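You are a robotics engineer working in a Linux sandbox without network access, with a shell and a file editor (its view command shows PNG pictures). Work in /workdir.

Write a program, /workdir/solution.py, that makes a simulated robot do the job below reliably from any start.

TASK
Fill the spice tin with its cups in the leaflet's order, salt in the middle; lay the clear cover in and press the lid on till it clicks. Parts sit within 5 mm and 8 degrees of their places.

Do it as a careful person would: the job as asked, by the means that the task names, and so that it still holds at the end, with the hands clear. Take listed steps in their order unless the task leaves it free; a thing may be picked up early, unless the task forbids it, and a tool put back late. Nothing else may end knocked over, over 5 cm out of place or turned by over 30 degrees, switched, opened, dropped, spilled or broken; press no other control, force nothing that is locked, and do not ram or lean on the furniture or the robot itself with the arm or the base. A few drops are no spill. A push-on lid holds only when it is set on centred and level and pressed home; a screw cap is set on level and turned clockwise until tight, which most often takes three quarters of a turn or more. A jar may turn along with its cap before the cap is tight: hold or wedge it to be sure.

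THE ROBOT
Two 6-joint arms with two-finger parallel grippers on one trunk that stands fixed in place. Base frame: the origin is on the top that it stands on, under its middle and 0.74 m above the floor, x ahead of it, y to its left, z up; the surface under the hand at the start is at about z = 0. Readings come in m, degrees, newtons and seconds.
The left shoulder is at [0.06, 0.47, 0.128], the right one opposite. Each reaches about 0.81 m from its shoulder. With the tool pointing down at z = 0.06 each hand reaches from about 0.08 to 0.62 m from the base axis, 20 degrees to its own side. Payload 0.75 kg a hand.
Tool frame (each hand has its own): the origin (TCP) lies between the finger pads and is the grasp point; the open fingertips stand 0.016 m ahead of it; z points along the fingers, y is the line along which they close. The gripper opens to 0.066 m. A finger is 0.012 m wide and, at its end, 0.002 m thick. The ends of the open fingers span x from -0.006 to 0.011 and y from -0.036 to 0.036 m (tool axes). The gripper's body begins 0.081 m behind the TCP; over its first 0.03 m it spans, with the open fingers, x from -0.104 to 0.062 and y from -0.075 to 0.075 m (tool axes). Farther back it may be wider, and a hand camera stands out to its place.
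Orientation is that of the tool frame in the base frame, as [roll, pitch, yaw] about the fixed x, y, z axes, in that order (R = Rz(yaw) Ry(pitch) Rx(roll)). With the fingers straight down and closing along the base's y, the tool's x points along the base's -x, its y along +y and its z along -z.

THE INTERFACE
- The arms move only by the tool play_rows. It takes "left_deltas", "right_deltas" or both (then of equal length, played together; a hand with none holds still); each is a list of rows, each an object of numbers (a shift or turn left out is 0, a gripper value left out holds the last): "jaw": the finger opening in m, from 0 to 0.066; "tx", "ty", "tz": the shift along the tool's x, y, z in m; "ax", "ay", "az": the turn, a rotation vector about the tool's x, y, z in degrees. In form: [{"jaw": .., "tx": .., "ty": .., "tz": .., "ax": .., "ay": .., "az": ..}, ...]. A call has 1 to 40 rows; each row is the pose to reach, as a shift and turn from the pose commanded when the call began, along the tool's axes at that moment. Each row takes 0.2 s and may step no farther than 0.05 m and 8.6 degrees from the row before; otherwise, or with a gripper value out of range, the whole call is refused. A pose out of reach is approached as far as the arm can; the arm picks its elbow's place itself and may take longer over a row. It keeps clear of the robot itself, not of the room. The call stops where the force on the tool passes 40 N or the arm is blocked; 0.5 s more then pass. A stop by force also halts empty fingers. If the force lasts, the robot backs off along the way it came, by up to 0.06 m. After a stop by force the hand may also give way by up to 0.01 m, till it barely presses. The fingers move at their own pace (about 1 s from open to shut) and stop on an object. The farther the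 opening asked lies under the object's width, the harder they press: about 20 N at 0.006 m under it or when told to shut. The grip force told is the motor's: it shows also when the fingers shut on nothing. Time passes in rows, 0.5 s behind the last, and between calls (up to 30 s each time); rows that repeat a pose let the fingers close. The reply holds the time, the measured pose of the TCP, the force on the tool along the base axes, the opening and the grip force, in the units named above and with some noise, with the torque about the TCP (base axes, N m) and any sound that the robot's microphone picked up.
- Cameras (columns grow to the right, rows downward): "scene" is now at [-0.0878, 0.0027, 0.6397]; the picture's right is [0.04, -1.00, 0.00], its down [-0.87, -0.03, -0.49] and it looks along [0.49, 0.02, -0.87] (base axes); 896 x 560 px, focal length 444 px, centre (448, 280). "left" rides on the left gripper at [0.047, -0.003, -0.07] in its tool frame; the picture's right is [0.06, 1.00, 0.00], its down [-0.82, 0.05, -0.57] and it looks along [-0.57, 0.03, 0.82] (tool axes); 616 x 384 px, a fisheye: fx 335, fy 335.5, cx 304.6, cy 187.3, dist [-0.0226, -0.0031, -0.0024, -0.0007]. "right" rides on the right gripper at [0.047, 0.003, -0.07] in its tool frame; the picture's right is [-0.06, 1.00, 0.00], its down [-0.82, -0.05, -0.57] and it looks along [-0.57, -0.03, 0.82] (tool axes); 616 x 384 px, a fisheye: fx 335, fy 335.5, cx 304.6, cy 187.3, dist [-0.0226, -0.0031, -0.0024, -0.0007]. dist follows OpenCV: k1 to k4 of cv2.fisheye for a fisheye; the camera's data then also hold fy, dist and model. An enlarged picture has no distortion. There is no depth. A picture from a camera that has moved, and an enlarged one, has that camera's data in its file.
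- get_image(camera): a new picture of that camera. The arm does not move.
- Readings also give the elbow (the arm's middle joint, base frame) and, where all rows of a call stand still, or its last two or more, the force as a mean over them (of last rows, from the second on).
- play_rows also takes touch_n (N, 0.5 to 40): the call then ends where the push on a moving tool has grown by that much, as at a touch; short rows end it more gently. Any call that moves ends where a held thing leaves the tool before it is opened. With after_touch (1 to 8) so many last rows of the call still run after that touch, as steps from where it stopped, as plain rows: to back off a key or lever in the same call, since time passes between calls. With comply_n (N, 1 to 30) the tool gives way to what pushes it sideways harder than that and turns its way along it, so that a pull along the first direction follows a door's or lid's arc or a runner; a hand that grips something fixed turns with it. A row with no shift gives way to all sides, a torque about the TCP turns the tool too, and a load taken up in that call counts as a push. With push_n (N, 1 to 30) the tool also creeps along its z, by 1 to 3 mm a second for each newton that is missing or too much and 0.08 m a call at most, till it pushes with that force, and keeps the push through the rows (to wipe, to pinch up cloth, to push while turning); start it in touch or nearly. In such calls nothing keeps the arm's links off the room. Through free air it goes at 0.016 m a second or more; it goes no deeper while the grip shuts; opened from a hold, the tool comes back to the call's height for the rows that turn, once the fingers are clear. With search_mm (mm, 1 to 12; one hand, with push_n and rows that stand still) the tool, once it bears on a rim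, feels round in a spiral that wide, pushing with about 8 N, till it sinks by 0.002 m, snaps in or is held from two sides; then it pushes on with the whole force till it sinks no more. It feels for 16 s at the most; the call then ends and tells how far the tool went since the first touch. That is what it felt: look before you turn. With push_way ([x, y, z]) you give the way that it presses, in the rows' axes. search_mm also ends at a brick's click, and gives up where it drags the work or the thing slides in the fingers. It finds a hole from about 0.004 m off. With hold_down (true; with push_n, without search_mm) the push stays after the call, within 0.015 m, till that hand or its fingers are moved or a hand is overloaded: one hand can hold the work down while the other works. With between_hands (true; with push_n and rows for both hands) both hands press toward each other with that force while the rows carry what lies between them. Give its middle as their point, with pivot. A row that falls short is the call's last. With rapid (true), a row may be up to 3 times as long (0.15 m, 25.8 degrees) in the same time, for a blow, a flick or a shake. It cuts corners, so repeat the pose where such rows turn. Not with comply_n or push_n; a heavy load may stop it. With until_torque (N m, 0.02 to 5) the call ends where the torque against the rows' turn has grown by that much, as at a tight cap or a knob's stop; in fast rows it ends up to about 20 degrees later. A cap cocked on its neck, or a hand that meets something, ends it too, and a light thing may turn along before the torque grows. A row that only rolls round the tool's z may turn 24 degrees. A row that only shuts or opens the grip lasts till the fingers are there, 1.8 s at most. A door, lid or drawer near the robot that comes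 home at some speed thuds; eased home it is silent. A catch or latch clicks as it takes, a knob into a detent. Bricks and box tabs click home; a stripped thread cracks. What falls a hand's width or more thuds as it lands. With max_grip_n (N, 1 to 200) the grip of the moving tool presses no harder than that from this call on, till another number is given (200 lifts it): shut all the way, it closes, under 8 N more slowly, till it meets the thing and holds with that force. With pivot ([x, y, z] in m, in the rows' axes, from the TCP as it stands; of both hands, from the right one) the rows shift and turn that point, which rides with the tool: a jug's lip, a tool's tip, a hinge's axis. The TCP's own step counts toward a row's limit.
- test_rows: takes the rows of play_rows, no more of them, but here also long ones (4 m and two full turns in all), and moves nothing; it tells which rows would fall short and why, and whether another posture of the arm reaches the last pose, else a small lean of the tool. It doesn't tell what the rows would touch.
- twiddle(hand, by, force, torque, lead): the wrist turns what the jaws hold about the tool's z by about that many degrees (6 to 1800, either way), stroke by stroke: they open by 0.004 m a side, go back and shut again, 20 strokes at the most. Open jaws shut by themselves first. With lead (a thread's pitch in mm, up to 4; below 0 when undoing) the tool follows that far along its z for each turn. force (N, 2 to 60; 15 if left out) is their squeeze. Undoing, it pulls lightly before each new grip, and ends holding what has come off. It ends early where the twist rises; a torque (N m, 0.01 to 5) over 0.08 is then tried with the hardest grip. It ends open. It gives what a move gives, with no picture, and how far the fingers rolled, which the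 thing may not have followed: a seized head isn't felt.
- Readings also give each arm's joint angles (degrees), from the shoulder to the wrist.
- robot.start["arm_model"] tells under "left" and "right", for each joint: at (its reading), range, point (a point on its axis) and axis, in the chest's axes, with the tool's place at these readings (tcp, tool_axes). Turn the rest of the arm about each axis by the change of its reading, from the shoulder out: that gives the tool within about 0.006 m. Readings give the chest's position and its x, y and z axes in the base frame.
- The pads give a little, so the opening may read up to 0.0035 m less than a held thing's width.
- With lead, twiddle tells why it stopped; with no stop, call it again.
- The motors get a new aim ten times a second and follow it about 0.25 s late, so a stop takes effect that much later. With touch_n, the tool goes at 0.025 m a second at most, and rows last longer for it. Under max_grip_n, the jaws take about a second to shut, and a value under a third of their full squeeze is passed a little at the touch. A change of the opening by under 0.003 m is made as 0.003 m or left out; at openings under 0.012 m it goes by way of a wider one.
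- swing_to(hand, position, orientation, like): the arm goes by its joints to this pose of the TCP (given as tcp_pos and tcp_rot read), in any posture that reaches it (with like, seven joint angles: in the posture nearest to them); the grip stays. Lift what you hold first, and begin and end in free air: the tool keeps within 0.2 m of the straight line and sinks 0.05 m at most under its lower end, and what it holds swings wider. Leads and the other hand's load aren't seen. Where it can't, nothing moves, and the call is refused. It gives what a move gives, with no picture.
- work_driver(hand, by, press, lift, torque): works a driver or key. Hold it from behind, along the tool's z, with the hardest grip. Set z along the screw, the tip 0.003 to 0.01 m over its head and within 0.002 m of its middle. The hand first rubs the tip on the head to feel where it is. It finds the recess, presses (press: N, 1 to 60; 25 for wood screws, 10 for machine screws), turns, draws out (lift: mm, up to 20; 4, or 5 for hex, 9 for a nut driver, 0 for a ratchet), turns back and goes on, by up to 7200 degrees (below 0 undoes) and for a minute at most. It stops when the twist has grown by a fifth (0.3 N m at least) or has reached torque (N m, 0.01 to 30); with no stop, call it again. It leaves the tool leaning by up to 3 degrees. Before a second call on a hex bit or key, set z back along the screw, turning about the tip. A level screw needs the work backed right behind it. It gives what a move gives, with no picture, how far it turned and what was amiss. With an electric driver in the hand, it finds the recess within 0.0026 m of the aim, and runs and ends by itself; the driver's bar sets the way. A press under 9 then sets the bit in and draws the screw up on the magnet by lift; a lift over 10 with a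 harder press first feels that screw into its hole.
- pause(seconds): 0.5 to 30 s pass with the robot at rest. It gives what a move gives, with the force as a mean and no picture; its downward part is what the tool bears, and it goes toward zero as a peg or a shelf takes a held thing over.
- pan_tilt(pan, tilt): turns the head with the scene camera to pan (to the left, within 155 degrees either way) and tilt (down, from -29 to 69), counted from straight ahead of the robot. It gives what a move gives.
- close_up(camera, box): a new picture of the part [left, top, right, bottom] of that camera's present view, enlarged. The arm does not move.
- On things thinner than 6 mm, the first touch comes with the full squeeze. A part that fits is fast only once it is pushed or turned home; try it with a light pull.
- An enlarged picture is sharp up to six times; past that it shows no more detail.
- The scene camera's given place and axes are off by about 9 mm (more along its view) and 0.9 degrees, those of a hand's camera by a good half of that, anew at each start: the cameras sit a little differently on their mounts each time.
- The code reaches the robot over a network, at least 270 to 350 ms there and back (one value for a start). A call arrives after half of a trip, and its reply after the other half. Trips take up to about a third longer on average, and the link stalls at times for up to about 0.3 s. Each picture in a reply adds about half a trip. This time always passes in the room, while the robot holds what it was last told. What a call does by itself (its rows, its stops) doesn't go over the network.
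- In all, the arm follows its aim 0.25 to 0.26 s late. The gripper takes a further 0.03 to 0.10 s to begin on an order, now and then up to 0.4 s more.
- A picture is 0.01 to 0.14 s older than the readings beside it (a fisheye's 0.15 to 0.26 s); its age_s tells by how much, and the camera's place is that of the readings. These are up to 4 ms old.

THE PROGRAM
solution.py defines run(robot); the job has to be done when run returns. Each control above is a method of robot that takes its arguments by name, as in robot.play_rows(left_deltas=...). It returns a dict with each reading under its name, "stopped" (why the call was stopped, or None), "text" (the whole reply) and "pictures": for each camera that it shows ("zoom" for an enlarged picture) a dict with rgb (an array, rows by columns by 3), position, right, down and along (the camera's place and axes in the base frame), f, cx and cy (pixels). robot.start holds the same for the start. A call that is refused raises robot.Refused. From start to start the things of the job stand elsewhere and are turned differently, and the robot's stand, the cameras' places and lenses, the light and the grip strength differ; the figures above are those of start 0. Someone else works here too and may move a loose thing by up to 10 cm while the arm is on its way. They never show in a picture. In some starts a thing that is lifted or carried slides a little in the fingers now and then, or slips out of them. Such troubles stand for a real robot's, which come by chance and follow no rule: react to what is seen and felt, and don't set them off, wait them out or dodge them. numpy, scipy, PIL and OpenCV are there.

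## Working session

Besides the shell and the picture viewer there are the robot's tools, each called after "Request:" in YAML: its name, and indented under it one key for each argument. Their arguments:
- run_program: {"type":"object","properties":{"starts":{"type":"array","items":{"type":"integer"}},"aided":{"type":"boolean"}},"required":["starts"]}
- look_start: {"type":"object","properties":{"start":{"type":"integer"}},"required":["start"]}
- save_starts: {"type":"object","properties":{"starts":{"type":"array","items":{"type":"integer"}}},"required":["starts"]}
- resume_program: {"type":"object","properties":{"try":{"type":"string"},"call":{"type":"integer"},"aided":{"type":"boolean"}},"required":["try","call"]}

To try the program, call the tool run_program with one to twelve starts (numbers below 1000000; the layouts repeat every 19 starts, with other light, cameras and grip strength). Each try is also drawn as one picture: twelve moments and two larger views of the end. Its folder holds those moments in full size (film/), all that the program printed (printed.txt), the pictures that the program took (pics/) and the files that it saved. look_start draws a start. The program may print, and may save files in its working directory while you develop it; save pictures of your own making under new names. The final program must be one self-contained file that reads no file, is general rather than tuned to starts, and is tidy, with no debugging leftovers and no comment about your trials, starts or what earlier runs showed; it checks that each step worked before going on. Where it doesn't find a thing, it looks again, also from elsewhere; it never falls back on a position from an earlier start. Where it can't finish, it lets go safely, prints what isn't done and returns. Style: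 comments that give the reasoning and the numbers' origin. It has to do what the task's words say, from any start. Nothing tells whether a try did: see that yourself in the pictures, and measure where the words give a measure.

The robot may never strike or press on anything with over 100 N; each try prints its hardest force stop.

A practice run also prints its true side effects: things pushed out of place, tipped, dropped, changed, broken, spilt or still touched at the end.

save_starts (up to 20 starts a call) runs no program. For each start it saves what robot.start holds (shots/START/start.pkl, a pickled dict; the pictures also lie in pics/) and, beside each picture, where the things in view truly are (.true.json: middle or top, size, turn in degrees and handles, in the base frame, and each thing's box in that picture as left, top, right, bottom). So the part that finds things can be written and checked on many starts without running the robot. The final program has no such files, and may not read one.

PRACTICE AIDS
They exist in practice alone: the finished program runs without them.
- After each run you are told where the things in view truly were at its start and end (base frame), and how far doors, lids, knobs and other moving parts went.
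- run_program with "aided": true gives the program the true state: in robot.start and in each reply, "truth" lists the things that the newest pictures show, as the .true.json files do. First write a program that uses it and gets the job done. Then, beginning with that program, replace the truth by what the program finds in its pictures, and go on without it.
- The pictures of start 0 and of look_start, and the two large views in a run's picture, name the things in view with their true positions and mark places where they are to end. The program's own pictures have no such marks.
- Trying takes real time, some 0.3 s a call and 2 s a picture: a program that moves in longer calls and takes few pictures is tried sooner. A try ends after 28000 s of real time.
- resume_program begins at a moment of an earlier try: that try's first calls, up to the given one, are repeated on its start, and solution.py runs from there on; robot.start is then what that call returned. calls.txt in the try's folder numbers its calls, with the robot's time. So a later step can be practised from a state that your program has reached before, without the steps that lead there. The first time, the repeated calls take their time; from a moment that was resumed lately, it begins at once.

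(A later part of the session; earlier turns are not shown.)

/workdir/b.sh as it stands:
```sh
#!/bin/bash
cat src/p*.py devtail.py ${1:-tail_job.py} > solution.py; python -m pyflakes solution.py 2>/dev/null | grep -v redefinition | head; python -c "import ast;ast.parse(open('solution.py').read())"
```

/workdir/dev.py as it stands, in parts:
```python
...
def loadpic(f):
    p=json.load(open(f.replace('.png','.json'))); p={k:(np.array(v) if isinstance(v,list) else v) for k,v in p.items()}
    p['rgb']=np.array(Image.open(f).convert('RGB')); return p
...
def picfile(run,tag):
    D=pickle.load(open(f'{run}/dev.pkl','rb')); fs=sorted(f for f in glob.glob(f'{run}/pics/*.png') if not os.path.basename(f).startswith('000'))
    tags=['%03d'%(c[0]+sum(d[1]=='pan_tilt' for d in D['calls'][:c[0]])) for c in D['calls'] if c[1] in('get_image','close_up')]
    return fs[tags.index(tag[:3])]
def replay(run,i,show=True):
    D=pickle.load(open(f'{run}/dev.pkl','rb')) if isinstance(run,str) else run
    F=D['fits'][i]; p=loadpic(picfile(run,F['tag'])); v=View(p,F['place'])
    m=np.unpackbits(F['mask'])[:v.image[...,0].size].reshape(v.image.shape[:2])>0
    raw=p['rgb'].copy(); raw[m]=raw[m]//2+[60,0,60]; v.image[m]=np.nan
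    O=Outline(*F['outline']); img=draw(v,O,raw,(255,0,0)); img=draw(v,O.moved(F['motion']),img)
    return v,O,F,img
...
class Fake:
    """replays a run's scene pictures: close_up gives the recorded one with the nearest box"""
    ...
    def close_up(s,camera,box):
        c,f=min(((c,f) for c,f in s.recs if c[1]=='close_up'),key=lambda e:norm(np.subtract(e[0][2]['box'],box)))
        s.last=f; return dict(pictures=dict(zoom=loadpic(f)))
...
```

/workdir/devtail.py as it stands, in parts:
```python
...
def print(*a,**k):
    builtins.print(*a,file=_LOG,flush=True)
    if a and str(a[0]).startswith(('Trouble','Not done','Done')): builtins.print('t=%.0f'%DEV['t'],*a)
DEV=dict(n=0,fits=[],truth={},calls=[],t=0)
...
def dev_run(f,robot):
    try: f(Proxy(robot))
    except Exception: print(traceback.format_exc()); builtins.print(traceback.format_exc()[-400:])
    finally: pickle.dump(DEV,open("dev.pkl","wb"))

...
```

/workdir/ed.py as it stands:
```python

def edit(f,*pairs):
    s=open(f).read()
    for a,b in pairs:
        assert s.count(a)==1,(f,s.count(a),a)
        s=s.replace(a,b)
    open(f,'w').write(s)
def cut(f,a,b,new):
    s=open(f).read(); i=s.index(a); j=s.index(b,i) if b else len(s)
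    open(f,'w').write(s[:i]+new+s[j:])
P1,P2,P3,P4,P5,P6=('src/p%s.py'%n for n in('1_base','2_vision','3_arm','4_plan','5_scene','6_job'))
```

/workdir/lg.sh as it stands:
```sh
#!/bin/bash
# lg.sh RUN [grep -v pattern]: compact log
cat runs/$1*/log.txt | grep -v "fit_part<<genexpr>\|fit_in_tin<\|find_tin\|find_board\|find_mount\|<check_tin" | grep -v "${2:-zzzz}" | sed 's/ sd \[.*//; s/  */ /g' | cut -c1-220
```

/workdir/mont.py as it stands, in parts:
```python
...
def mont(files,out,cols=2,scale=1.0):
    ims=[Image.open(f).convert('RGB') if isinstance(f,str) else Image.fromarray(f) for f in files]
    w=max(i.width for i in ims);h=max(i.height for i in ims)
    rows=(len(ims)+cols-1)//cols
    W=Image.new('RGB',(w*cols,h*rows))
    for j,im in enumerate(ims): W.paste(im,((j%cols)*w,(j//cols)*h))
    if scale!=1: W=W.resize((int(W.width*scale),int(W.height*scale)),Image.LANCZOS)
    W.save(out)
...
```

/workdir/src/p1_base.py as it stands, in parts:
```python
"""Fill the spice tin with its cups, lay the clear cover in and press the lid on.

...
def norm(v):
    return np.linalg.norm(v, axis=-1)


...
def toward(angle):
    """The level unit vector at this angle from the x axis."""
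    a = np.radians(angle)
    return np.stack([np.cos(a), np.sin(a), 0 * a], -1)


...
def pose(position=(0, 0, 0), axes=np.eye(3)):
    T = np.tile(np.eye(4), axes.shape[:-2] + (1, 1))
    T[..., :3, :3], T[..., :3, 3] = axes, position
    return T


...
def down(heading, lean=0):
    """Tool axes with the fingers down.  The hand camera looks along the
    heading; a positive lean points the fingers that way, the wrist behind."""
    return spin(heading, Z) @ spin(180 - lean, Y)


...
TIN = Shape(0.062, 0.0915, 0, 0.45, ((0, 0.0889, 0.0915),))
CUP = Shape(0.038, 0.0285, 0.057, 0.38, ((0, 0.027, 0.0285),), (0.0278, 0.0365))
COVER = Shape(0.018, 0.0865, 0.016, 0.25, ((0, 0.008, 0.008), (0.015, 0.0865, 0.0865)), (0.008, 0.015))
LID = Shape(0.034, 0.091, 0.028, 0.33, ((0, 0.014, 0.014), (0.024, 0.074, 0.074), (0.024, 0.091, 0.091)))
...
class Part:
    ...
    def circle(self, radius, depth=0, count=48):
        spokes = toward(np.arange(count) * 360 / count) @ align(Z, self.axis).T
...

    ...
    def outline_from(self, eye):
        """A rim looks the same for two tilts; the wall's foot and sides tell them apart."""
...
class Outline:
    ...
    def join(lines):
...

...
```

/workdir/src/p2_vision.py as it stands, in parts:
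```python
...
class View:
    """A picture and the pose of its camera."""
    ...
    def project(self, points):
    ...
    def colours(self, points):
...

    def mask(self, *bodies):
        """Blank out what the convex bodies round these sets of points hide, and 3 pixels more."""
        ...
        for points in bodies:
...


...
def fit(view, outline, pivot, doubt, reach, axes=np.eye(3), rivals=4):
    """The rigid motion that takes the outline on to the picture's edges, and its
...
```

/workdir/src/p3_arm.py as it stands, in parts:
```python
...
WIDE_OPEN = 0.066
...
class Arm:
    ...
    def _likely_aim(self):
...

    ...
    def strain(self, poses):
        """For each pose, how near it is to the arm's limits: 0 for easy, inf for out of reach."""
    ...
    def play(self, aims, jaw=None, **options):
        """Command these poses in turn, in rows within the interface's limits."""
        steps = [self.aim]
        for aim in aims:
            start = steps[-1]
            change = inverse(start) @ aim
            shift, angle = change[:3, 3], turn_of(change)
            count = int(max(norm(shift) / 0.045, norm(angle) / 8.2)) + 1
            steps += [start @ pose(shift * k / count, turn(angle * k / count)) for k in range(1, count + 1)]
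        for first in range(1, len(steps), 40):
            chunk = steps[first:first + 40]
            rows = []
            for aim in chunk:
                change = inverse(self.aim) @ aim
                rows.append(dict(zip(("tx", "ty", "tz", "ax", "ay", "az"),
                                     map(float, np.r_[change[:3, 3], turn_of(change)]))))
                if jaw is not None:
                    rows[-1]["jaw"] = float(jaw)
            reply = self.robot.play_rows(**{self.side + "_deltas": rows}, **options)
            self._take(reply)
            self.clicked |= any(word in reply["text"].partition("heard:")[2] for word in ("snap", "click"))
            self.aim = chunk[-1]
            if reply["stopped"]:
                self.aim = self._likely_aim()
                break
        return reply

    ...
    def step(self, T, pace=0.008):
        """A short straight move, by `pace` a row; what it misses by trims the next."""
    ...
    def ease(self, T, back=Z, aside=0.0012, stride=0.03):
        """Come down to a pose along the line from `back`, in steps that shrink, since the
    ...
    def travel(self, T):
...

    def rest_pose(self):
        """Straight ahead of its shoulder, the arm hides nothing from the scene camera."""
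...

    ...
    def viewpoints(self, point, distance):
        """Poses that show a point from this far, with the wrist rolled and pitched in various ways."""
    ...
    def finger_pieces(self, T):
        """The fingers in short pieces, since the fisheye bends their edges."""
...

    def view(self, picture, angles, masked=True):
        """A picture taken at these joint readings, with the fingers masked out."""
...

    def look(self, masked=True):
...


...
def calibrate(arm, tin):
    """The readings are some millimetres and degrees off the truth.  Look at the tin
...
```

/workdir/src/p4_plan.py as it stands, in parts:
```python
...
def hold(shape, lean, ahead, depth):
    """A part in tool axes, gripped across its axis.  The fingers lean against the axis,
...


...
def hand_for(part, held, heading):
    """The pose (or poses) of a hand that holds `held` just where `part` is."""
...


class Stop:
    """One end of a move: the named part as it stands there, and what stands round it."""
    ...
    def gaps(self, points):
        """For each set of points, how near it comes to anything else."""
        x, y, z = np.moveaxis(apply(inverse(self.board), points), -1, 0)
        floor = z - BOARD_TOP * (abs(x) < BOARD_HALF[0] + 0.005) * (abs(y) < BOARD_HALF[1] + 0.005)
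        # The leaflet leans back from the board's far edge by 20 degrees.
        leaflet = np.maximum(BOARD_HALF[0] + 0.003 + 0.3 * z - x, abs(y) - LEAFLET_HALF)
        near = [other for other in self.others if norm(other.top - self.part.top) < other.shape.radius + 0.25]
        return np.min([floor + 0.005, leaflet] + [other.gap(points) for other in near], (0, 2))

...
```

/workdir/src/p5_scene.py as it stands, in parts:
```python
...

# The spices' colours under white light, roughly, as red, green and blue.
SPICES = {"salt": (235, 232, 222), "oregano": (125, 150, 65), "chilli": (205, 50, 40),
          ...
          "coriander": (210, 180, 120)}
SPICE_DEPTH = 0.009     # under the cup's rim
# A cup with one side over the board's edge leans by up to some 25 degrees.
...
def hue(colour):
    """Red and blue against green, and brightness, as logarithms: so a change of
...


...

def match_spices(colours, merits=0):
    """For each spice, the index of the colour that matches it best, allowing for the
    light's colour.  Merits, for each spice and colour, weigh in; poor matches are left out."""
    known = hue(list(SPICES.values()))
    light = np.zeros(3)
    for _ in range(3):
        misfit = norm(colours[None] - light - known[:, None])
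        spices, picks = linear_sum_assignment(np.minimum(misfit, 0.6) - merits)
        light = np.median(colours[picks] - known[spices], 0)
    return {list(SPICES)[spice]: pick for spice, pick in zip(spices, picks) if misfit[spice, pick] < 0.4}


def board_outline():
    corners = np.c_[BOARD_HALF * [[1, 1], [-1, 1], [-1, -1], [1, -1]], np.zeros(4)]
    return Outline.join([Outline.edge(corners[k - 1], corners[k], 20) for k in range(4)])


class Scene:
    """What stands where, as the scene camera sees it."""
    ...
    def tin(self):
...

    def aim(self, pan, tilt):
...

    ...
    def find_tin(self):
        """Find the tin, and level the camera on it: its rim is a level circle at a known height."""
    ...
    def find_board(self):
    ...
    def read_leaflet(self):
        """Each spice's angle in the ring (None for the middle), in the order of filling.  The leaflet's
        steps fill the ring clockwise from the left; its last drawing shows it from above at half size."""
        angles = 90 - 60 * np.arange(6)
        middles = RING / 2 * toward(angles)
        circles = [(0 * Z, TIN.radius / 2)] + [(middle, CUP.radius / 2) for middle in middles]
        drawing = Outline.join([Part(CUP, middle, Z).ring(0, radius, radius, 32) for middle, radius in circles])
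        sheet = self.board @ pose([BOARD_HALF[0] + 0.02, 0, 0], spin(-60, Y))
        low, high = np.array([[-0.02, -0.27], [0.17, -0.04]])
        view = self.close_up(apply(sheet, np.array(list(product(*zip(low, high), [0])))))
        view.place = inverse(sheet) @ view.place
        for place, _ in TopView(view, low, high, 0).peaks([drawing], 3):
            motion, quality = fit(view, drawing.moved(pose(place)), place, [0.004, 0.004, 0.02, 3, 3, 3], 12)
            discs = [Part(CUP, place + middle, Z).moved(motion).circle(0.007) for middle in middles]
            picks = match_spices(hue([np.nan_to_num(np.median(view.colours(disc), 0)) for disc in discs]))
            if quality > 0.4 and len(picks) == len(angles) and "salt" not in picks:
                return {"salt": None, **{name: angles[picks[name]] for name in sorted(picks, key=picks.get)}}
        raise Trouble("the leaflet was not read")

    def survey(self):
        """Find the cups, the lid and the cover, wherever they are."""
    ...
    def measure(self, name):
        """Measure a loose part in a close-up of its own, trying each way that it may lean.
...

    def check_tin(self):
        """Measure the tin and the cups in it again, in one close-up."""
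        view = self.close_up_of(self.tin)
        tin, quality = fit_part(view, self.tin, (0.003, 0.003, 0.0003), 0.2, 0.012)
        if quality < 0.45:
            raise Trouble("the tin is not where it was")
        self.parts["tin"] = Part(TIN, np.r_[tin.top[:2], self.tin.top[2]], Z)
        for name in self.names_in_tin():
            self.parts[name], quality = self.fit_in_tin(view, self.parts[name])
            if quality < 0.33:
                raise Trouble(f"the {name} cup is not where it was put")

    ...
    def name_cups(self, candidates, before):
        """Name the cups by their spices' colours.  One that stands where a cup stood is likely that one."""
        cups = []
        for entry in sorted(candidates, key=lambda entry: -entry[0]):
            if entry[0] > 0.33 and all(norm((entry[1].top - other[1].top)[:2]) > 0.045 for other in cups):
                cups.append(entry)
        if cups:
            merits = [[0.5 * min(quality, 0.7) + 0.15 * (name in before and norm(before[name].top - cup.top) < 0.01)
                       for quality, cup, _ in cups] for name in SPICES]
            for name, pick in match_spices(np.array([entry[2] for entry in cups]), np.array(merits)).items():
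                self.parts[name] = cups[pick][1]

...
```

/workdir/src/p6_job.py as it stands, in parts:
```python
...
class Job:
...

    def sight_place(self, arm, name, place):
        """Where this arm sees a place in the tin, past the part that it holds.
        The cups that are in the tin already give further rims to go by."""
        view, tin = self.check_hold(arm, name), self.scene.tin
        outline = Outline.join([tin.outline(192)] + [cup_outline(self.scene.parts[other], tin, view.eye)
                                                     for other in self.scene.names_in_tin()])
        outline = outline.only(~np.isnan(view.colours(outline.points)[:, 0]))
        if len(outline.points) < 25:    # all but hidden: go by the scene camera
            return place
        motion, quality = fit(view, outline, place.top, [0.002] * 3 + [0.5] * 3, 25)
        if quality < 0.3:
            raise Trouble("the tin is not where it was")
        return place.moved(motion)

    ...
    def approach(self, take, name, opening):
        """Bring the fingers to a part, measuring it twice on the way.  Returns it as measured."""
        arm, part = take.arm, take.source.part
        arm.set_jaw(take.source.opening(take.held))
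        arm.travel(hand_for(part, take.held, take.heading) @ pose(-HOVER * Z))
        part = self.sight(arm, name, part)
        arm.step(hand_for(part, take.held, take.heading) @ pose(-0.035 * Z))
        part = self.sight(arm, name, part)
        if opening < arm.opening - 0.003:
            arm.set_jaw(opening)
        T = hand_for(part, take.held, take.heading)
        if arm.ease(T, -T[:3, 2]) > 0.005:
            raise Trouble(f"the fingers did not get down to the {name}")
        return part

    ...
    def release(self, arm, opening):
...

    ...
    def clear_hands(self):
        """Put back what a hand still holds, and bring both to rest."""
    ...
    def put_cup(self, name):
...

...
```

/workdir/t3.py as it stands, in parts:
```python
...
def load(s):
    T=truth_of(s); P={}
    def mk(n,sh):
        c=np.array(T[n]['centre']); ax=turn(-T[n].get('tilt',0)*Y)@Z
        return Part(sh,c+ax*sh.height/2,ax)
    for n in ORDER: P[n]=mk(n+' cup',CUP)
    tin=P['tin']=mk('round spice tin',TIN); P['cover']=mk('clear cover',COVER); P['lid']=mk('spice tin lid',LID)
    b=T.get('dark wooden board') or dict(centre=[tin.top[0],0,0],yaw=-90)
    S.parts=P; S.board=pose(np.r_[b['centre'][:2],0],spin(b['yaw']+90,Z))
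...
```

```bash
cd /workdir && python - <<'E'
from ed import *
cut(P5,'# The spices\' colours','SPICE_DEPTH','''# The spices' colours under white light, as red, green and blue.
SPICES = {"salt": (237, 237, 230), "oregano": (128, 146, 81), "chilli": (172, 60, 46), "turmeric": (241, 190, 66),
          "cumin": (100, 70, 47), "peppercorn": (77, 72, 66), "coriander": (189, 162, 112)}
''')
cut(P5,'def match_spices','def board_outline','''def match_spices(names, colours, merits=0):
    """For each of these spices, the index of the colour that matches it best, allowing for
    the light's colour.  Merits, for each spice and colour, weigh in; poor matches are left out."""
    known = hue([SPICES[name] for name in names])
    light = np.zeros(3)
    for _ in range(3):
        misfit = norm(colours[None] - light - known[:, None])
        spices, picks = linear_sum_assignment(np.minimum(misfit, 0.6) - merits)
        light = np.median(colours[picks] - known[spices], 0)
    return {names[spice]: pick for spice, pick in zip(spices, picks) if misfit[spice, pick] < 0.45}


''')
edit(P5,('''            picks = match_spices(hue([np.nan_to_num(np.median(view.colours(disc), 0)) for disc in discs]))
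            if quality > 0.4 and len(picks) == len(angles) and "salt" not in picks:
''','''            printed = np.nan_to_num([np.median(view.colours(disc), 0) for disc in discs])
            picks = match_spices(list(SPICES)[1:], hue(printed / 0.6))      # the print is that much darker
            if quality > 0.45 and len(picks) == len(angles):
'''),
('''            for name, pick in match_spices(np.array([entry[2] for entry in cups]), np.array(merits)).items():
''','''            colours = np.array([colour for _, _, colour in cups])
            for name, pick in match_spices(list(SPICES), colours, np.array(merits)).items():
'''))
edit(P4,("# The leaflet leans back from the board's far edge by 20 degrees.","# The leaflet leans back from the board's far edge by 30 degrees; some of that is kept as a margin."),
("0.003 + 0.3 * z - x","0.003 + 0.4 * z - x"))
E
python - <<'E'
from dev import *
for s in range(19,31):
    R=Fake(f'runs/023_start{s}'); S=Scene(R); S.aim(0,60); S.find_tin(); S.find_board(); o=S.read_leaflet(); S.survey(); print(s,' '.join(n[:3] for n in o),len(S.parts),end=' | ')
E
cat > tail_drop.py <<'E'
def _go(robot):
    job=Job(robot); job.clear_hands(); S=job.scene
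    S.aim(0,60); S.find_tin(); S.find_board(); job.order=S.read_leaflet()
    for arm in job.arms:
        calibrate(arm,S.tin); arm.travel(arm.rest_pose())
    S.survey()
    rng=np.random.default_rng(int(abs(robot.start['left_tcp_pos'][0])*1e4))
    names=list(job.order); k=int(rng.integers(0,6))
    def record(name,key):
        S.aim(0,60); t=DEV['truth'][key]; off=S.tin.middle-DEV['truth']['round spice tin']['centre']; c=np.array(t['centre'])+off
        builtins.print(name,'tilt',t['tilt'],'r %.0f'%(1e3*norm((c-S.tin.top)[:2])),end='; ')
        if t['tilt']<30 and key.endswith('cup') and not t['centre'][2]>0.04: return c,True
        c=c+np.r_[rng.uniform(-.015,.015,2),0]; R=0.07 if key.endswith('cup') else 0.13
        vs=[S.close_up(np.array(list(product((c[0]-R,c[0]+R),(c[1]-R,c[1]+R),(0,0.08)))))]
        views=[(v.tag,v.place,None) for v in vs]
        for arm in job.arms:
            for T in arm.viewpoints(c,0.19 if key.endswith('cup') else .25)[:2]:
                arm.travel(T); v=arm.look(); views.append((v.tag,v.place,arm.finger_pieces(arm.pose)))
            arm.travel(arm.rest_pose())
        DEV.setdefault('views',[]).append(dict(name=name,key=key,truth=dict(DEV['truth']),off=off,board=S.board,views=views,parts={n:(p.top,p.axis) for n,p in S.parts.items()}))
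        return c,False
    fallen=[]
    for i,name in enumerate(names+['cover','lid']):
      try:
        if i<k:
            job.put_cup(name); continue
        if name not in S.parts or i>k+3 and i<7: continue
        S.measure(name); part=S.parts[name]; cup=part.shape is CUP
        takes=Stop(S,name,part).takes(job.arms,[(hold(CUP,30,0,0.015),0)] if cup else None)
        if not takes: continue
        arm=takes[0].arm
        for _ in range(300):
            if not cup: p=S.tin.top+rng.uniform(0.01,0.12)*toward(rng.uniform(0,360))+0.045*Z
            elif i==k: p=S.tin.top+rng.uniform(0,0.045)*toward(rng.uniform(0,360))+rng.uniform(0.04,0.06)*Z
            else:
                p=np.array([rng.uniform(0.1,0.45),rng.uniform(-.35,.35),rng.uniform(.07,.11)])
                if any(norm((p-o.top)[:2])<o.shape.radius+0.06 for o in S.parts.values()) or any(norm((p-o)[:2])<0.1 for o in fallen): continue
            T=pose(p,down(rng.uniform(-180,180),rng.uniform(-45,-20))) if cup else hand_for(Part(part.shape,p+0.02*Z,Z),takes[0].held,rng.uniform(-180,180))
            if arm.strain(T[None])[0]<1.5: break
        else: continue
        if name=='lid' and 'cover' not in S.parts and rng.random()<0.5: continue
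        job.pick(takes[0],name)
        arm.travel(pose((0.16-p[2])*Z)@T); arm.step(T); job.release(arm,WIDE_OPEN)
        c,up=record(name,name+' cup' if cup else {'cover':'clear cover','lid':'spice tin lid'}[name]); fallen.append(c)
        if up: S.parts[name]=Part(CUP,c+0.019*Z,Z)
      except Trouble as t:
        print('Trouble',t); job.clear_hands(); S.parts.pop(name,None)
    builtins.print()
def run(robot): dev_run(_go,robot)
E
./b.sh tail_drop.py
```

```text
19 sal ore chi tur cum pep cor 10 | 20 sal ore chi tur cum pep cor 10 | 21 sal ore chi tur cum pep cor 10 | 22 sal ore chi tur cum pep cor 10 | 23 sal ore chi tur cum pep cor 10 | 24 sal ore chi tur cum pep cor 10 | 25 sal ore chi tur cum pep cor 10 | 26 sal ore chi tur cum pep cor 10 | 27 sal ore chi tur cum pep cor 10 | 28 sal ore chi tur cum pep cor 10 | 29 sal ore chi tur cum pep cor 10 | 30 sal ore chi tur cum pep cor 10 | 
```

Request:
run_program:
  starts: [31,32,33,34,35,36,37,38]
  aided: true

```text
start 31: the program ran to its end; ended at 423 s after 229 calls; force stops 0; side effects: none; picture: runs/024_start31/film.png
truly, at the start (base frame, m): round spice tin middle [0.32, -0.055, 0.043], turned -90.0 degrees; salt cup middle [0.234, -0.372, 0.031], turned 15.0 degrees; turmeric cup middle [0.259, 0.255, 0.031], turned 121.0 degrees; chilli cup middle [0.477, -0.055, 0.031], turned -90.0 degrees; oregano cup middle [0.161, -0.121, 0.019], turned -155.0 degrees; coriander cup middle [0.477, 0.033, 0.031], turned -90.0 degrees; peppercorn cup middle [0.174, 0.035, 0.019], turned -165.0 degrees; cumin cup middle [0.477, -0.143, 0.031], turned -90.0 degrees; clear cover middle [0.413, 0.177, 0.021], turned -90.0 degrees; spice tin lid middle [0.413, -0.287, 0.029], turned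 -90.0 degrees; dark wooden board middle [0.365, -0.055, 0.006], turned -90.0 degrees; spice tin leaflet middle [0.625, -0.055, 0.133], turned -90.0 degrees; red napkin middle [0.356, 0.435, 0.021], its own corners [[0.315, 0.456, 0.001], [0.341, 0.335, 0.003], [0.331, 0.495, 0.03], [0.366, 0.523, 0.001]], 20% lying open
truly, at the end (base frame, m): round spice tin middle [0.32, -0.054, 0.043], turned -90.0 degrees; salt cup middle [0.272, -0.314, 0.031], turned 14.0 degrees; turmeric cup middle [0.37, -0.084, 0.035], turned 86.0 degrees; chilli cup middle [0.37, -0.023, 0.035], turned -159.0 degrees; oregano cup middle [0.317, 0.004, 0.035], turned 161.0 degrees; coriander cup middle [0.477, 0.033, 0.031], turned -90.0 degrees; peppercorn cup middle [0.151, 0.084, 0.028], turned 91.0 degrees; cumin cup middle [0.285, -0.05, 0.035], turned -173.0 degrees; clear cover middle [0.34, 0.088, 0.058], turned -105.0 degrees; spice tin lid middle [0.413, -0.287, 0.029], turned -90.0 degrees; red napkin middle [0.356, 0.435, 0.021], its own corners [[0.315, 0.456, 0.001], [0.341, 0.335, 0.003], [0.331, 0.495, 0.03], [0.366, 0.523, 0.001]], 20% lying open; red tape gun middle [0.159, 0.716, 0.029], turned 10.0 degrees
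t=83 Trouble the salt is not where it was
cumin tilt 0 r 35; peppercorn tilt 88 r 218; t=343 Trouble the coriander is not where it was
cover tilt 26 r 143;

start 32: the program ran to its end; ended at 366 s after 169 calls; force stops 0; side effects: none; picture: runs/024_start32/film.png
truly, at the start (base frame, m): round spice tin middle [0.27, -0.005, 0.043], turned -90.0 degrees; salt cup middle [0.187, -0.337, 0.031], turned -106.0 degrees; turmeric cup middle [0.201, 0.346, 0.028], turned -89.0 degrees; chilli cup middle [0.427, -0.005, 0.031], turned -90.0 degrees; oregano cup middle [0.145, -0.209, 0.027], turned 122.0 degrees; coriander cup middle [0.427, 0.083, 0.031], turned -90.0 degrees; peppercorn cup middle [0.189, 0.195, 0.031], turned -46.0 degrees; cumin cup middle [0.427, -0.093, 0.031], turned -90.0 degrees; clear cover middle [0.363, 0.227, 0.021], turned -90.0 degrees; spice tin lid middle [0.363, -0.237, 0.029], turned -90.0 degrees; dark wooden board middle [0.315, -0.005, 0.006], turned -90.0 degrees; red napkin middle [0.306, 0.485, 0.021], its own corners [[0.265, 0.505, 0.001], [0.291, 0.385, 0.003], [0.281, 0.545, 0.03], [0.316, 0.573, 0.001]], 20% lying open; spice tin leaflet middle [0.575, -0.005, 0.133], turned -90.0 degrees
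truly, at the end (base frame, m): round spice tin middle [0.27, -0.005, 0.043], turned -90.0 degrees; salt cup middle [0.272, -0.004, 0.035], turned -147.0 degrees; turmeric cup middle [0.201, 0.346, 0.028], turned -89.0 degrees; chilli cup middle [0.085, -0.318, 0.028], turned 128.0 degrees; oregano cup middle [0.212, 0.008, 0.035], turned -35.0 degrees; coriander cup middle [0.427, 0.083, 0.031], turned -90.0 degrees; peppercorn cup middle [0.189, 0.195, 0.031], turned -46.0 degrees; cumin cup middle [0.225, -0.236, 0.031], turned 13.0 degrees; clear cover middle [0.285, -0.001, 0.081], turned 82.0 degrees; spice tin lid middle [0.363, -0.237, 0.029], turned -90.0 degrees; red napkin middle [0.306, 0.485, 0.021], its own corners [[0.265, 0.505, 0.001], [0.291, 0.385, 0.003], [0.281, 0.545, 0.03], [0.316, 0.573, 0.001]], 20% lying open; red tape gun middle [0.109, 0.766, 0.029], turned 10.0 degrees
oregano tilt 0 r 59; chilli tilt 88 r 364; cumin tilt 0 r 235; cover tilt 12 r 16;

start 33: the program ran to its end; ended at 329 s after 159 calls; force stops 0; side effects: none; picture: runs/024_start33/film.png
truly, at the start (base frame, m): round spice tin middle [0.32, -0.055, 0.043], turned -90.0 degrees; salt cup middle [0.264, -0.359, 0.031], turned 82.0 degrees; turmeric cup middle [0.176, 0.109, 0.019], turned -6.0 degrees; chilli cup middle [0.477, -0.055, 0.031], turned -90.0 degrees; oregano cup middle [0.223, -0.203, 0.031], turned -14.0 degrees; coriander cup middle [0.477, 0.033, 0.031], turned -90.0 degrees; peppercorn cup middle [0.258, 0.16, 0.031], turned -12.0 degrees; cumin cup middle [0.477, -0.143, 0.031], turned -90.0 degrees; clear cover middle [0.413, 0.177, 0.021], turned -90.0 degrees; spice tin lid middle [0.413, -0.287, 0.029],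 turned -90.0 degrees; dark wooden board middle [0.365, -0.055, 0.006], turned -90.0 degrees; spice tin leaflet middle [0.629, -0.083, 0.133], turned -90.0 degrees; red napkin middle [0.356, 0.435, 0.021], its own corners [[0.315, 0.456, 0.001], [0.341, 0.335, 0.003], [0.331, 0.495, 0.03], [0.366, 0.523, 0.001]], 20% lying open
truly, at the end (base frame, m): round spice tin middle [0.32, -0.055, 0.043], turned -90.0 degrees; salt cup middle [0.345, -0.035, 0.035], turned -135.0 degrees; turmeric cup middle [0.076, -0.069, 0.019], turned 168.0 degrees; chilli cup middle [0.227, -0.236, 0.031], turned -59.0 degrees; oregano cup middle [0.106, -0.338, 0.019], turned -96.0 degrees; coriander cup middle [0.477, 0.033, 0.031], turned -90.0 degrees; peppercorn cup middle [0.258, 0.16, 0.031], turned -12.0 degrees; cumin cup middle [0.477, -0.143, 0.031], turned -90.0 degrees; clear cover middle [0.3, -0.036, 0.083], turned -96.0 degrees; spice tin lid middle [0.413, -0.287, 0.029], turned -90.0 degrees; red napkin middle [0.356, 0.435, 0.021], its own corners [[0.315, 0.456, 0.001], [0.341, 0.335, 0.003], [0.331, 0.495, 0.03], [0.366, 0.523, 0.001]], 20% lying open; red tape gun middle [0.159, 0.716, 0.029], turned 10.0 degrees
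salt tilt 0 r 32; oregano tilt 0 r 355; chilli tilt 0 r 203; turmeric tilt 0 r 244; cover tilt 0 r 28;

start 34: the program ran to its end; ended at 551 s after 285 calls; force stops 0; side effects: none; picture: runs/024_start34/film.png
truly, at the start (base frame, m): round spice tin middle [0.315, -0.06, 0.043], turned -91.0 degrees; salt cup middle [0.21, -0.385, 0.031], turned -7.0 degrees; turmeric cup middle [0.193, 0.265, 0.027], turned -90.0 degrees; chilli cup middle [0.472, -0.061, 0.031], turned -91.0 degrees; oregano cup middle [0.245, -0.215, 0.031], turned -145.0 degrees; coriander cup middle [0.462, 0.025, 0.031], turned 171.0 degrees; peppercorn cup middle [0.228, 0.111, 0.031], turned 24.0 degrees; cumin cup middle [0.472, -0.149, 0.031], turned -91.0 degrees; clear cover middle [0.411, 0.171, 0.021], turned -91.0 degrees; spice tin lid middle [0.406, -0.293, 0.029], turned -91.0 degrees; dark wooden board middle [0.36, -0.06, 0.006], turned -91.0 degrees; spice tin leaflet middle [0.631, -0.068, 0.133], turned -91.0 degrees; red napkin middle [0.356, 0.435, 0.021], its own corners [[0.315, 0.455, 0.001], [0.341, 0.335, 0.003], [0.331, 0.495, 0.03], [0.366, 0.523, 0.001]], 20% lying open
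truly, at the end (base frame, m): round spice tin middle [0.316, -0.06, 0.043], turned -91.0 degrees; salt cup middle [0.313, -0.056, 0.035], turned -44.0 degrees; turmeric cup middle [0.366, -0.091, 0.035], turned 20.0 degrees; chilli cup middle [0.367, -0.029, 0.035], turned -101.0 degrees; oregano cup middle [0.315, 0.0, 0.035], turned -65.0 degrees; coriander cup middle [0.467, -0.029, 0.031], turned 172.0 degrees; peppercorn cup middle [0.111, 0.272, 0.019], turned 101.0 degrees; cumin cup middle [0.305, -0.043, 0.073], turned 166.0 degrees; clear cover middle [0.159, 0.006, 0.045], turned 127.0 degrees; spice tin lid middle [0.285, -0.18, 0.068], turned 35.0 degrees; red napkin middle [0.356, 0.435, 0.021], its own corners [[0.315, 0.455, 0.001], [0.341, 0.335, 0.003], [0.331, 0.495, 0.03], [0.366, 0.523, 0.001]], 20% lying open; red tape gun middle [0.159, 0.716, 0.029], turned 10.0 degrees
cumin tilt 0 r 19; peppercorn tilt 0 r 390; t=389 Trouble the coriander is not where it was
cover tilt 26 r 170; lid tilt 29 r 124;

start 35: the program ran to its end; ended at 478 s after 238 calls; force stops 0; side effects: none; picture: runs/024_start35/film.png
truly, at the start (base frame, m): round spice tin middle [0.27, -0.005, 0.043], turned -90.0 degrees; salt cup middle [0.143, -0.254, 0.026], turned 19.0 degrees; turmeric cup middle [0.117, 0.205, 0.019], turned 155.0 degrees; chilli cup middle [0.427, -0.005, 0.031], turned -90.0 degrees; oregano cup middle [0.145, -0.153, 0.027], turned -70.0 degrees; coriander cup middle [0.427, 0.083, 0.031], turned -90.0 degrees; peppercorn cup middle [0.198, 0.314, 0.031], turned 124.0 degrees; cumin cup middle [0.427, -0.093, 0.031], turned -90.0 degrees; clear cover middle [0.363, 0.227, 0.021], turned -90.0 degrees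; spice tin lid middle [0.363, -0.237, 0.029], turned -90.0 degrees; red napkin middle [0.306, 0.485, 0.021], its own corners [[0.265, 0.505, 0.001], [0.291, 0.385, 0.003], [0.281, 0.545, 0.03], [0.316, 0.573, 0.001]], 20% lying open; dark wooden board middle [0.315, -0.005, 0.006], turned -90.0 degrees
truly, at the end (base frame, m): round spice tin middle [0.27, -0.004, 0.043], turned -90.0 degrees; salt cup middle [0.271, -0.003, 0.035], turned -90.0 degrees; turmeric cup middle [0.254, -0.002, 0.073], turned -81.0 degrees; chilli cup middle [0.321, 0.026, 0.035], turned -146.0 degrees; oregano cup middle [0.27, 0.056, 0.035], turned -134.0 degrees; coriander cup middle [0.166, 0.176, 0.031], turned -16.0 degrees; peppercorn cup middle [0.065, -0.14, 0.019], turned 26.0 degrees; cumin cup middle [0.144, -0.227, 0.026], turned -138.0 degrees; clear cover middle [0.363, 0.229, 0.021], turned -85.0 degrees; spice tin lid middle [0.363, -0.237, 0.029], turned -90.0 degrees; red napkin middle [0.306, 0.485, 0.021], its own corners [[0.265, 0.505, 0.001], [0.291, 0.385, 0.003], [0.281, 0.545, 0.03], [0.316, 0.573, 0.001]], 20% lying open; red tape gun middle [0.109, 0.766, 0.029], turned 10.0 degrees
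turmeric tilt 0 r 16; cumin tilt 19 r 256; peppercorn tilt 0 r 246; coriander tilt 0 r 208; t=467 Trouble the left arm was stopped in row 5 (left hand): the held thing left the tool; the commanded pose is now the measured one

start 36: the program ran to its end; ended at 485 s after 234 calls; force stops 0; side effects: none; picture: runs/024_start36/film.png
truly, at the start (base frame, m): round spice tin middle [0.32, -0.055, 0.043], turned -90.0 degrees; salt cup middle [0.229, -0.359, 0.031], turned 87.0 degrees; turmeric cup middle [0.175, 0.045, 0.019], turned 143.0 degrees; chilli cup middle [0.477, -0.055, 0.031], turned -90.0 degrees; oregano cup middle [0.165, -0.095, 0.019], turned 11.0 degrees; coriander cup middle [0.477, 0.033, 0.031], turned -90.0 degrees; peppercorn cup middle [0.161, 0.148, 0.019], turned 65.0 degrees; cumin cup middle [0.477, -0.143, 0.031], turned -90.0 degrees; clear cover middle [0.333, 0.197, 0.021], turned 1.0 degrees; spice tin lid middle [0.413, -0.287, 0.029], turned -90.0 degrees; dark wooden board middle [0.365, -0.055, 0.006], turned -90.0 degrees; red napkin middle [0.356, 0.435, 0.021], its own corners [[0.315, 0.455, 0.001], [0.341, 0.335, 0.003], [0.331, 0.495, 0.03], [0.366, 0.523, 0.001]], 20% lying open; spice tin leaflet middle [0.632, -0.022, 0.133], turned -90.0 degrees
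truly, at the end (base frame, m): round spice tin middle [0.32, -0.055, 0.043], turned -90.0 degrees; salt cup middle [0.315, -0.053, 0.035], turned 61.0 degrees; turmeric cup middle [0.4, 0.33, 0.028], turned -9.0 degrees; chilli cup middle [0.49, -0.019, 0.031], turned -95.0 degrees; oregano cup middle [0.306, -0.066, 0.073], turned 63.0 degrees; coriander cup middle [0.477, 0.035, 0.031], turned -91.0 degrees; peppercorn cup middle [0.161, 0.148, 0.019], turned 65.0 degrees; cumin cup middle [0.069, -0.039, 0.019], turned -176.0 degrees; clear cover middle [0.373, 0.103, 0.053], turned 84.0 degrees; spice tin lid middle [0.394, -0.056, 0.089], turned 78.0 degrees; red napkin middle [0.356, 0.435, 0.021], its own corners [[0.315, 0.455, 0.001], [0.341, 0.335, 0.003], [0.331, 0.495, 0.03], [0.366, 0.523, 0.001]], 20% lying open; red tape gun middle [0.159, 0.716, 0.029], turned 10.0 degrees
oregano tilt 0 r 18; t=228 Trouble the fingers did not close on the chilli
turmeric tilt 88 r 393; cumin tilt 0 r 252; cover tilt 23 r 161; lid tilt 16 r 74;

start 37: the program ran to its end; ended at 456 s after 232 calls; force stops 0; side effects: none; picture: runs/024_start37/film.png
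truly, at the start (base frame, m): round spice tin middle [0.32, -0.055, 0.043], turned -90.0 degrees; salt cup middle [0.175, -0.073, 0.019], turned 95.0 degrees; turmeric cup middle [0.19, 0.253, 0.026], turned -100.0 degrees; chilli cup middle [0.477, -0.055, 0.031], turned -90.0 degrees; oregano cup middle [0.215, -0.342, 0.031], turned 135.0 degrees; coriander cup middle [0.477, 0.033, 0.031], turned -90.0 degrees; peppercorn cup middle [0.278, 0.301, 0.026], turned 17.0 degrees; cumin cup middle [0.477, -0.143, 0.031], turned -90.0 degrees; clear cover middle [0.413, 0.177, 0.021], turned -90.0 degrees; spice tin lid middle [0.413, -0.287, 0.029], turned -90.0 degrees; dark wooden board middle [0.365, -0.055, 0.006], turned -90.0 degrees; red napkin middle [0.356, 0.435, 0.021], its own corners [[0.315, 0.456, 0.001], [0.341, 0.335, 0.003], [0.331, 0.495, 0.03], [0.366, 0.523, 0.001]], 20% lying open; spice tin leaflet middle [0.628, -0.072, 0.133], turned -90.0 degrees
truly, at the end (base frame, m): round spice tin middle [0.32, -0.055, 0.043], turned -90.0 degrees; salt cup middle [0.319, -0.051, 0.035], turned 96.0 degrees; turmeric cup middle [0.193, 0.217, 0.026], turned -83.0 degrees; chilli cup middle [0.371, -0.024, 0.035], turned -110.0 degrees; oregano cup middle [0.273, -0.341, 0.031], turned 132.0 degrees; coriander cup middle [0.342, 0.32, 0.019], turned 90.0 degrees; peppercorn cup middle [0.244, 0.171, 0.04], turned 161.0 degrees; cumin cup middle [0.346, -0.109, 0.035], turned 10.0 degrees; clear cover middle [0.319, -0.026, 0.083], turned 152.0 degrees; spice tin lid middle [0.413, -0.287, 0.029], turned -90.0 degrees; red napkin middle [0.356, 0.435, 0.021], its own corners [[0.315, 0.456, 0.001], [0.341, 0.334, 0.0], [0.332, 0.496, 0.03], [0.366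, 0.523, 0.001]], 20% lying open; red tape gun middle [0.159, 0.716, 0.029], turned 10.0 degrees
t=135 Trouble the oregano is not where it was
t=218 Trouble the left arm was stopped in row 8 (left hand): the held thing left the tool; the commanded pose is now the measured one
cumin tilt 0 r 60; peppercorn tilt 88 r 238; coriander tilt 1 r 376; cover tilt 0 r 29;

start 38: the program ran to its end; ended at 476 s after 256 calls; force stops 0; side effects: none; picture: runs/024_start38/film.png
truly, at the start (base frame, m): round spice tin middle [0.32, -0.005, 0.043], turned -90.0 degrees; salt cup middle [0.186, -0.249, 0.025], turned 154.0 degrees; turmeric cup middle [0.223, 0.32, 0.031], turned 165.0 degrees; chilli cup middle [0.477, -0.005, 0.031], turned -90.0 degrees; oregano cup middle [0.196, -0.156, 0.027], turned 119.0 degrees; coriander cup middle [0.477, 0.083, 0.031], turned -90.0 degrees; peppercorn cup middle [0.198, 0.157, 0.027], turned 71.0 degrees; cumin cup middle [0.465, -0.084, 0.031], turned -13.0 degrees; clear cover middle [0.429, 0.279, 0.021], turned -90.0 degrees; spice tin lid middle [0.413, -0.237, 0.029], turned -90.0 degrees; red napkin middle [0.356, 0.485, 0.021], its own corners [[0.315, 0.505, 0.001], [0.341, 0.385, 0.003], [0.331, 0.545, 0.03], [0.366, 0.573, 0.001]], 20% lying open; dark wooden board middle [0.365, -0.005, 0.006], turned -90.0 degrees
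truly, at the end (base frame, m): round spice tin middle [0.32, -0.005, 0.043], turned -90.0 degrees; salt cup middle [0.323, -0.006, 0.035], turned 16.0 degrees; turmeric cup middle [0.37, -0.036, 0.035], turned 80.0 degrees; chilli cup middle [0.371, 0.024, 0.035], turned -158.0 degrees; oregano cup middle [0.32, 0.055, 0.035], turned 55.0 degrees; coriander cup middle [0.17, 0.18, 0.019], turned -94.0 degrees; peppercorn cup middle [0.266, 0.021, 0.035], turned -97.0 degrees; cumin cup middle [0.319, -0.062, 0.035], turned -97.0 degrees; clear cover middle [0.426, 0.279, 0.021], turned -88.0 degrees; spice tin lid middle [0.413, -0.237, 0.029], turned -90.0 degrees; red napkin middle [0.356, 0.485, 0.021], its own corners [[0.315, 0.505, 0.001], [0.341, 0.385, 0.003], [0.331, 0.545, 0.03], [0.366, 0.573, 0.001]], 20% lying open; red tape gun middle [0.159, 0.766, 0.029], turned 10.0 degrees
peppercorn tilt 0 r 60; coriander tilt 0 r 238; t=466 Trouble the left arm was stopped in row 4 (left hand): the held thing left the tool; the commanded pose is now the measured one
```

```bash
cd /workdir && ./lg.sh 024_start36 | grep -B22 "did not close" | cut -c1-150; for s in 31 34 37; do ./lg.sh 024_start$s | grep -B3 "not where" | grep "fit\|Trou" | cut -c1-150; done
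```

```text
 SEEN salt r0.7 a108.6 z54.0 t0
 fit 074_right fit_part<sight q 0.44 shift [-0.1 6.2 1.2] turn [-0. 0.6 0. ]
 step[74] z 65.9 err r,t,z [ 0.9 -0.7 1.1] rot [-0.2 -0. 0.3] way [ 1. -1. -1.] trim [0.07 0.02 0.22] bend 118
 fit 076_right fit_part<sight q 0.52 shift [ 0.1 -0.2 0.5] turn [-0.2 0.6 0. ]
 step[76] z 45.3 err r,t,z [0.9 0. 1. ] rot [-0.1 -0.2 -0.1] way [ 1. -1. -1.] trim [ 0.01 -0.03 0.29] bend 118
 step[77] z 38.5 err r,t,z [ 0.1 -0.2 0.4] rot [-0.1 -0.1 0. ] way [ 1. -1. -1.] trim [-0. -0.08 0.28] bend 117
 step[78] z 34.7 err r,t,z [ 0.2 0.9 -0.4] rot [-0.1 -0.1 0. ] way [ 1. -1. -1.] trim [-0.12 -0.05 0.27] bend 117
 step[80] z 57.1 err r,t,z [-1.2 -0.7 -2.4] rot [ 0. 0.3 -0.2] way [ 0. 1. -1.] trim [0.05 0.11 0.12] bend 116
 fit 082_right check_hold<_c q 0.53 shift [-0.1 -0.3 1.1] turn [ 0.3 0.9 -1.3]
 held oregano [-3.4 -0.3 -4.2] axis [-28.2 -0.9] op 0.0546
 step[84] z 130.5 err r,t,z [0.3 1.6 0.3] rot [ 0.5 -0.1 0.1] way [ 0. -1. 1.] trim [-0.02 -0.06 0.05] bend 75
 step[86] z 150.7 err r,t,z [0.2 1.4 0. ] rot [0.2 0. 0. ] way [ 1. 1. -1.] trim [-0.05 0.01 0.08] bend 73
 [87] right hand out of reach, approached as far as the arm can: row 1 (row 1: the arm would meet the robot's body; short by 0.004 m and 0.0 degrees)
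 step[87] z 162.2 err r,t,z [ 0.3 -12.3 -17. ] rot [-0. -0.1 0.1] way [ 1. 1. -1.] trim [ 0.6 0.35 -1.2 ] bend 72
 fit 107_right fit_part<sight q 0.59 shift [-2.6 -3.2 -1. ] turn [0.7 0.8 0. ]
 step[106] z 62.9 err r,t,z [ 10.4 -15.5 -12.2] rot [-0. -0.4 -0.9] way [ 1. -1. 1.] trim [0.6 1.2 1.04] bend 64
 fit 109_right fit_part<sight q 0.51 shift [2.9 2.8 0.1] turn [0.6 0.7 0. ]
 step[108] z 46.2 err r,t,z [ 8.1 -2.8 -4.1] rot [-0. -1. 0.2] way [ 1. -1. -1.] trim [0.6 1.2 0.95] bend 61
 step[109] z 39.2 err r,t,z [ 5.2 -5.4 -5.8] rot [-0.4 -0.3 0.1] way [1. 1. 1.] trim [0.6 0.77 0.71] bend 61
 step[110] z 38.1 err r,t,z [ 4.6 -3.2 -6.9] rot [-0.2 -0.2 0.1] way [1. 1. 1.] trim [0.6 1.2 1.2] bend 61
 step[111] z 35.9 err r,t,z [ 1.6 -2.5 -9. ] rot [0. 0.5 0.2] way [1. 1. 1.] trim [0.6 1.2 1.2] bend 61
 step[112] z 35.8 err r,t,z [ 3.3 -2.8 -9.2] rot [ 0. -0. -0.2] way [1. 1. 1.] trim [0.6 1.2 1.2] bend 62
Trouble the fingers did not close on the chilli
 fit 042_right fit_part<sight q 0.25 shift [-6.9 9.1 -2.1] turn [ 0.7 -4.5 0. ]
Trouble the salt is not where it was
 fit 194_left fit_part<sight q 0.38 shift [-2.3 -1.3 0.8] turn [ 0.4 -0.2 0. ]
Trouble the coriander is not where it was
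 fit 218_left fit_part<sight q 0.19 shift [-2.1 -5.8 13. ] turn [-2.4 -5.3 0. ]
Trouble the coriander is not where it was
 fit 073_right fit_part<sight q 0.10 shift [12.3 -1. -9.2] turn [2.6 4.8 0. ]
Trouble the oregano is not where it was
```

```bash
cd /workdir && python - <<'E'
from ed import *
edit(P3,('''            if reply["stopped"]:
                self.aim = self._likely_aim()
''','''            if reply["stopped"] or "out of reach" in reply["text"]:     # the later rows were not played
                self.aim = self._likely_aim()
'''))
edit(P6,('''        if arm.ease(T, -T[:3, 2]) > 0.005:''','''        if abs(arm.ease(T, -T[:3, 2])) > 0.005:'''))
E
cat > t11.py <<'E'
from dev import *
from collections import defaultdict
Q=defaultdict(list)
for run in sorted(sum((glob.glob(f'runs/{r}*') for r in sys.argv[1:]),[])):
    D=pickle.load(open(run+'/dev.pkl','rb'))
    for i,F in enumerate(D['fits']):
        w=F['who']
        if not any(k in w for k in('<sight','check_hold','check_tin','sight_place')): continue
        pts=F['outline'][0]; size=np.ptp(pts,axis=0).max(); kind='cup' if size<0.08 else 'cover' if size<0.176 else 'lid/tin'
        q=F['q']
        if '020' in run:
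            v,O,F,img=replay(run,i); q=fit(v,O,F['pivot'],F['doubt'],F['reach'],F['axes'])[1]
        Q[w,kind].append((round(float(q),2),run[5:8]+run[14:],F['tag'][:3]))
for k,v in Q.items():
    v.sort(); print(k,len(v),'med',v[len(v)//2][0],' '.join('%.2f(%s:%s)'%e for e in v[:7]))
E
python t11.py 020 024
```

```text
('fit_part<sight', 'cup') 287 med 0.57 0.10(02437:073) 0.12(0208:155) 0.19(02434:218) 0.25(02431:042) 0.38(02431:194) 0.40(02016:313) 0.41(02018:101)
('check_hold<_c', 'cup') 336 med 0.58 0.43(02018:084) 0.44(0209:085) 0.44(02438:178) 0.45(02018:112) 0.45(0206:331) 0.46(02018:118) 0.46(0206:195)
('fit_part<check_tin', 'lid/tin') 85 med 0.75 0.67(02015:128) 0.68(02015:068) 0.68(0204:095) 0.68(0204:125) 0.69(0204:067) 0.69(0204:189) 0.70(02013:066)
('fit_in_tin<check_tin', 'cup') 578 med 0.83 0.65(0204:095) 0.65(0204:157) 0.65(0204:301) 0.66(0204:266) 0.66(0204:301) 0.67(0204:125) 0.67(0204:157)
('fit_part<sight', 'cover') 28 med 0.62 0.51(02015:416) 0.52(0209:358) 0.54(02015:418) 0.54(02433:137) 0.55(0209:360) 0.55(02431:205) 0.55(02436:178)
('check_hold<_c', 'cover') 25 med 0.46 0.38(0204:316) 0.41(02011:302) 0.42(02015:429) 0.42(0209:370) 0.42(02433:143) 0.43(02015:433) 0.44(0204:318)
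('fit_part<sight', 'lid/tin') 18 med 0.64 0.53(0204:338) 0.56(0204:336) 0.58(02434:263) 0.61(0209:389) 0.62(02011:325) 0.62(02011:402) 0.62(02436:213)
('check_hold<_c', 'lid/tin') 32 med 0.49 0.43(02011:416) 0.44(0209:398) 0.45(02436:219) 0.46(02011:345) 0.46(02011:355) 0.47(02011:334) 0.47(02011:347)
('sight_place<lower', 'lid/tin') 24 med 0.68 0.46(02438:185) 0.48(02438:181) 0.52(02435:056) 0.54(02438:057) 0.56(02436:053) 0.58(02438:118) 0.59(02436:057)
('sight_place<lower', 'cover') 14 med 0.65 0.49(02438:122) 0.54(02435:111) 0.57(02431:126) 0.57(02431:130) 0.62(02435:115) 0.62(02438:147) 0.63(02434:143)
```

```bash
cd /workdir && sed -i 's/CUP = Shape(0.038, 0.0285, 0.057, 0.38,/CUP = Shape(0.038, 0.0285, 0.057, 0.32,/' src/p1_base.py && cat >> dev.py <<'E'
def drop_cases(pat='runs/024*'):
    out=[]
    for r in sorted(glob.glob(pat)):
        D=pickle.load(open(r+'/dev.pkl','rb'))
        for V in D.get('views',[]):
            shape={'cover':COVER,'lid':LID}.get(V['name'],CUP); sh=lambda n:{'cover':COVER,'lid':LID,'tin':TIN}.get(n,CUP)
            views=[]
            for tag,place,fingers in V['views']:
                p=loadpic(picfile(r,tag)); v=View(p,place); v.rgb=p['rgb']; v.tag=tag
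                if fingers is not None: v.mask(*fingers)
                views.append(v)
            t=V['truth'][V['key']]
            out.append(dict(run=r[-2:],name=V['name'],shape=shape,views=views,parts={n:Part(sh(n),*ta) for n,ta in V['parts'].items()},centre=np.array(t['centre'])+V['off'],tilt=t['tilt'],board=V['board']))
    return out
def crop(v,c,r,part=None,size=200,img=None):
    img=v.rgb.copy() if img is None else img
    u=v.project(c); R=int(r*v.focal[0]/norm(c-v.eye)); k=size/(2*R)
    im=cv2.warpAffine(img,np.array([[k,0,size/2-k*u[0]],[0,k,size/2-k*u[1]]]),(size,size),flags=cv2.INTER_AREA)
    if part is not None:
        for w in (v.project(part.outline_from(v.eye).points)-u)*k+size/2:
            if 0<=w[0]<size-1 and 0<=w[1]<size-1: im[int(w[1]),int(w[0])]=(0,255,0)
        cv2.circle(im,tuple(((v.project(part.top)-u)*k+size/2).astype(int)),2,(255,0,255),-1)
    return im
E
rm -f pics/a.png; python - <<'E'
from dev import *
C=drop_cases(); ims=[]
for c in C:
    print(c['run'],c['name'],c['tilt'],c['centre'],len(c['views']))
    if c['shape'] is CUP:
        row=[crop(v,c['centre'],0.055) for v in c['views']]
        ims+=row+[0*row[0]]*(5-len(row))
mont(ims,'pics/a.png',5,1)
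E
```

```text
31 peppercorn 88 [0.1431 0.0783 0.028 ] 3
31 cover 26 [0.3321 0.0823 0.058 ] 5
32 chilli 88 [ 0.0866 -0.3099  0.028 ] 3
32 cover 12 [0.2866 0.0071 0.081 ] 5
33 cover 0 [ 0.3064 -0.0427  0.083 ] 5
34 cumin 0 [ 0.3246 -0.0503  0.073 ] 5
34 cover 26 [ 0.1786 -0.0003  0.045 ] 5
34 lid 29 [ 0.3046 -0.1863  0.068 ] 5
35 turmeric 0 [ 0.2493 -0.0027  0.073 ] 5
36 oregano 0 [ 0.3082 -0.0705  0.073 ] 5
36 turmeric 88 [0.4022 0.3255 0.028 ] 3
36 cover 23 [0.3732 0.0935 0.054 ] 5
36 lid 16 [ 0.3962 -0.0605  0.089 ] 5
37 peppercorn 88 [0.2328 0.1657 0.04  ] 3
37 cover 0 [ 0.3078 -0.0313  0.083 ] 5
```

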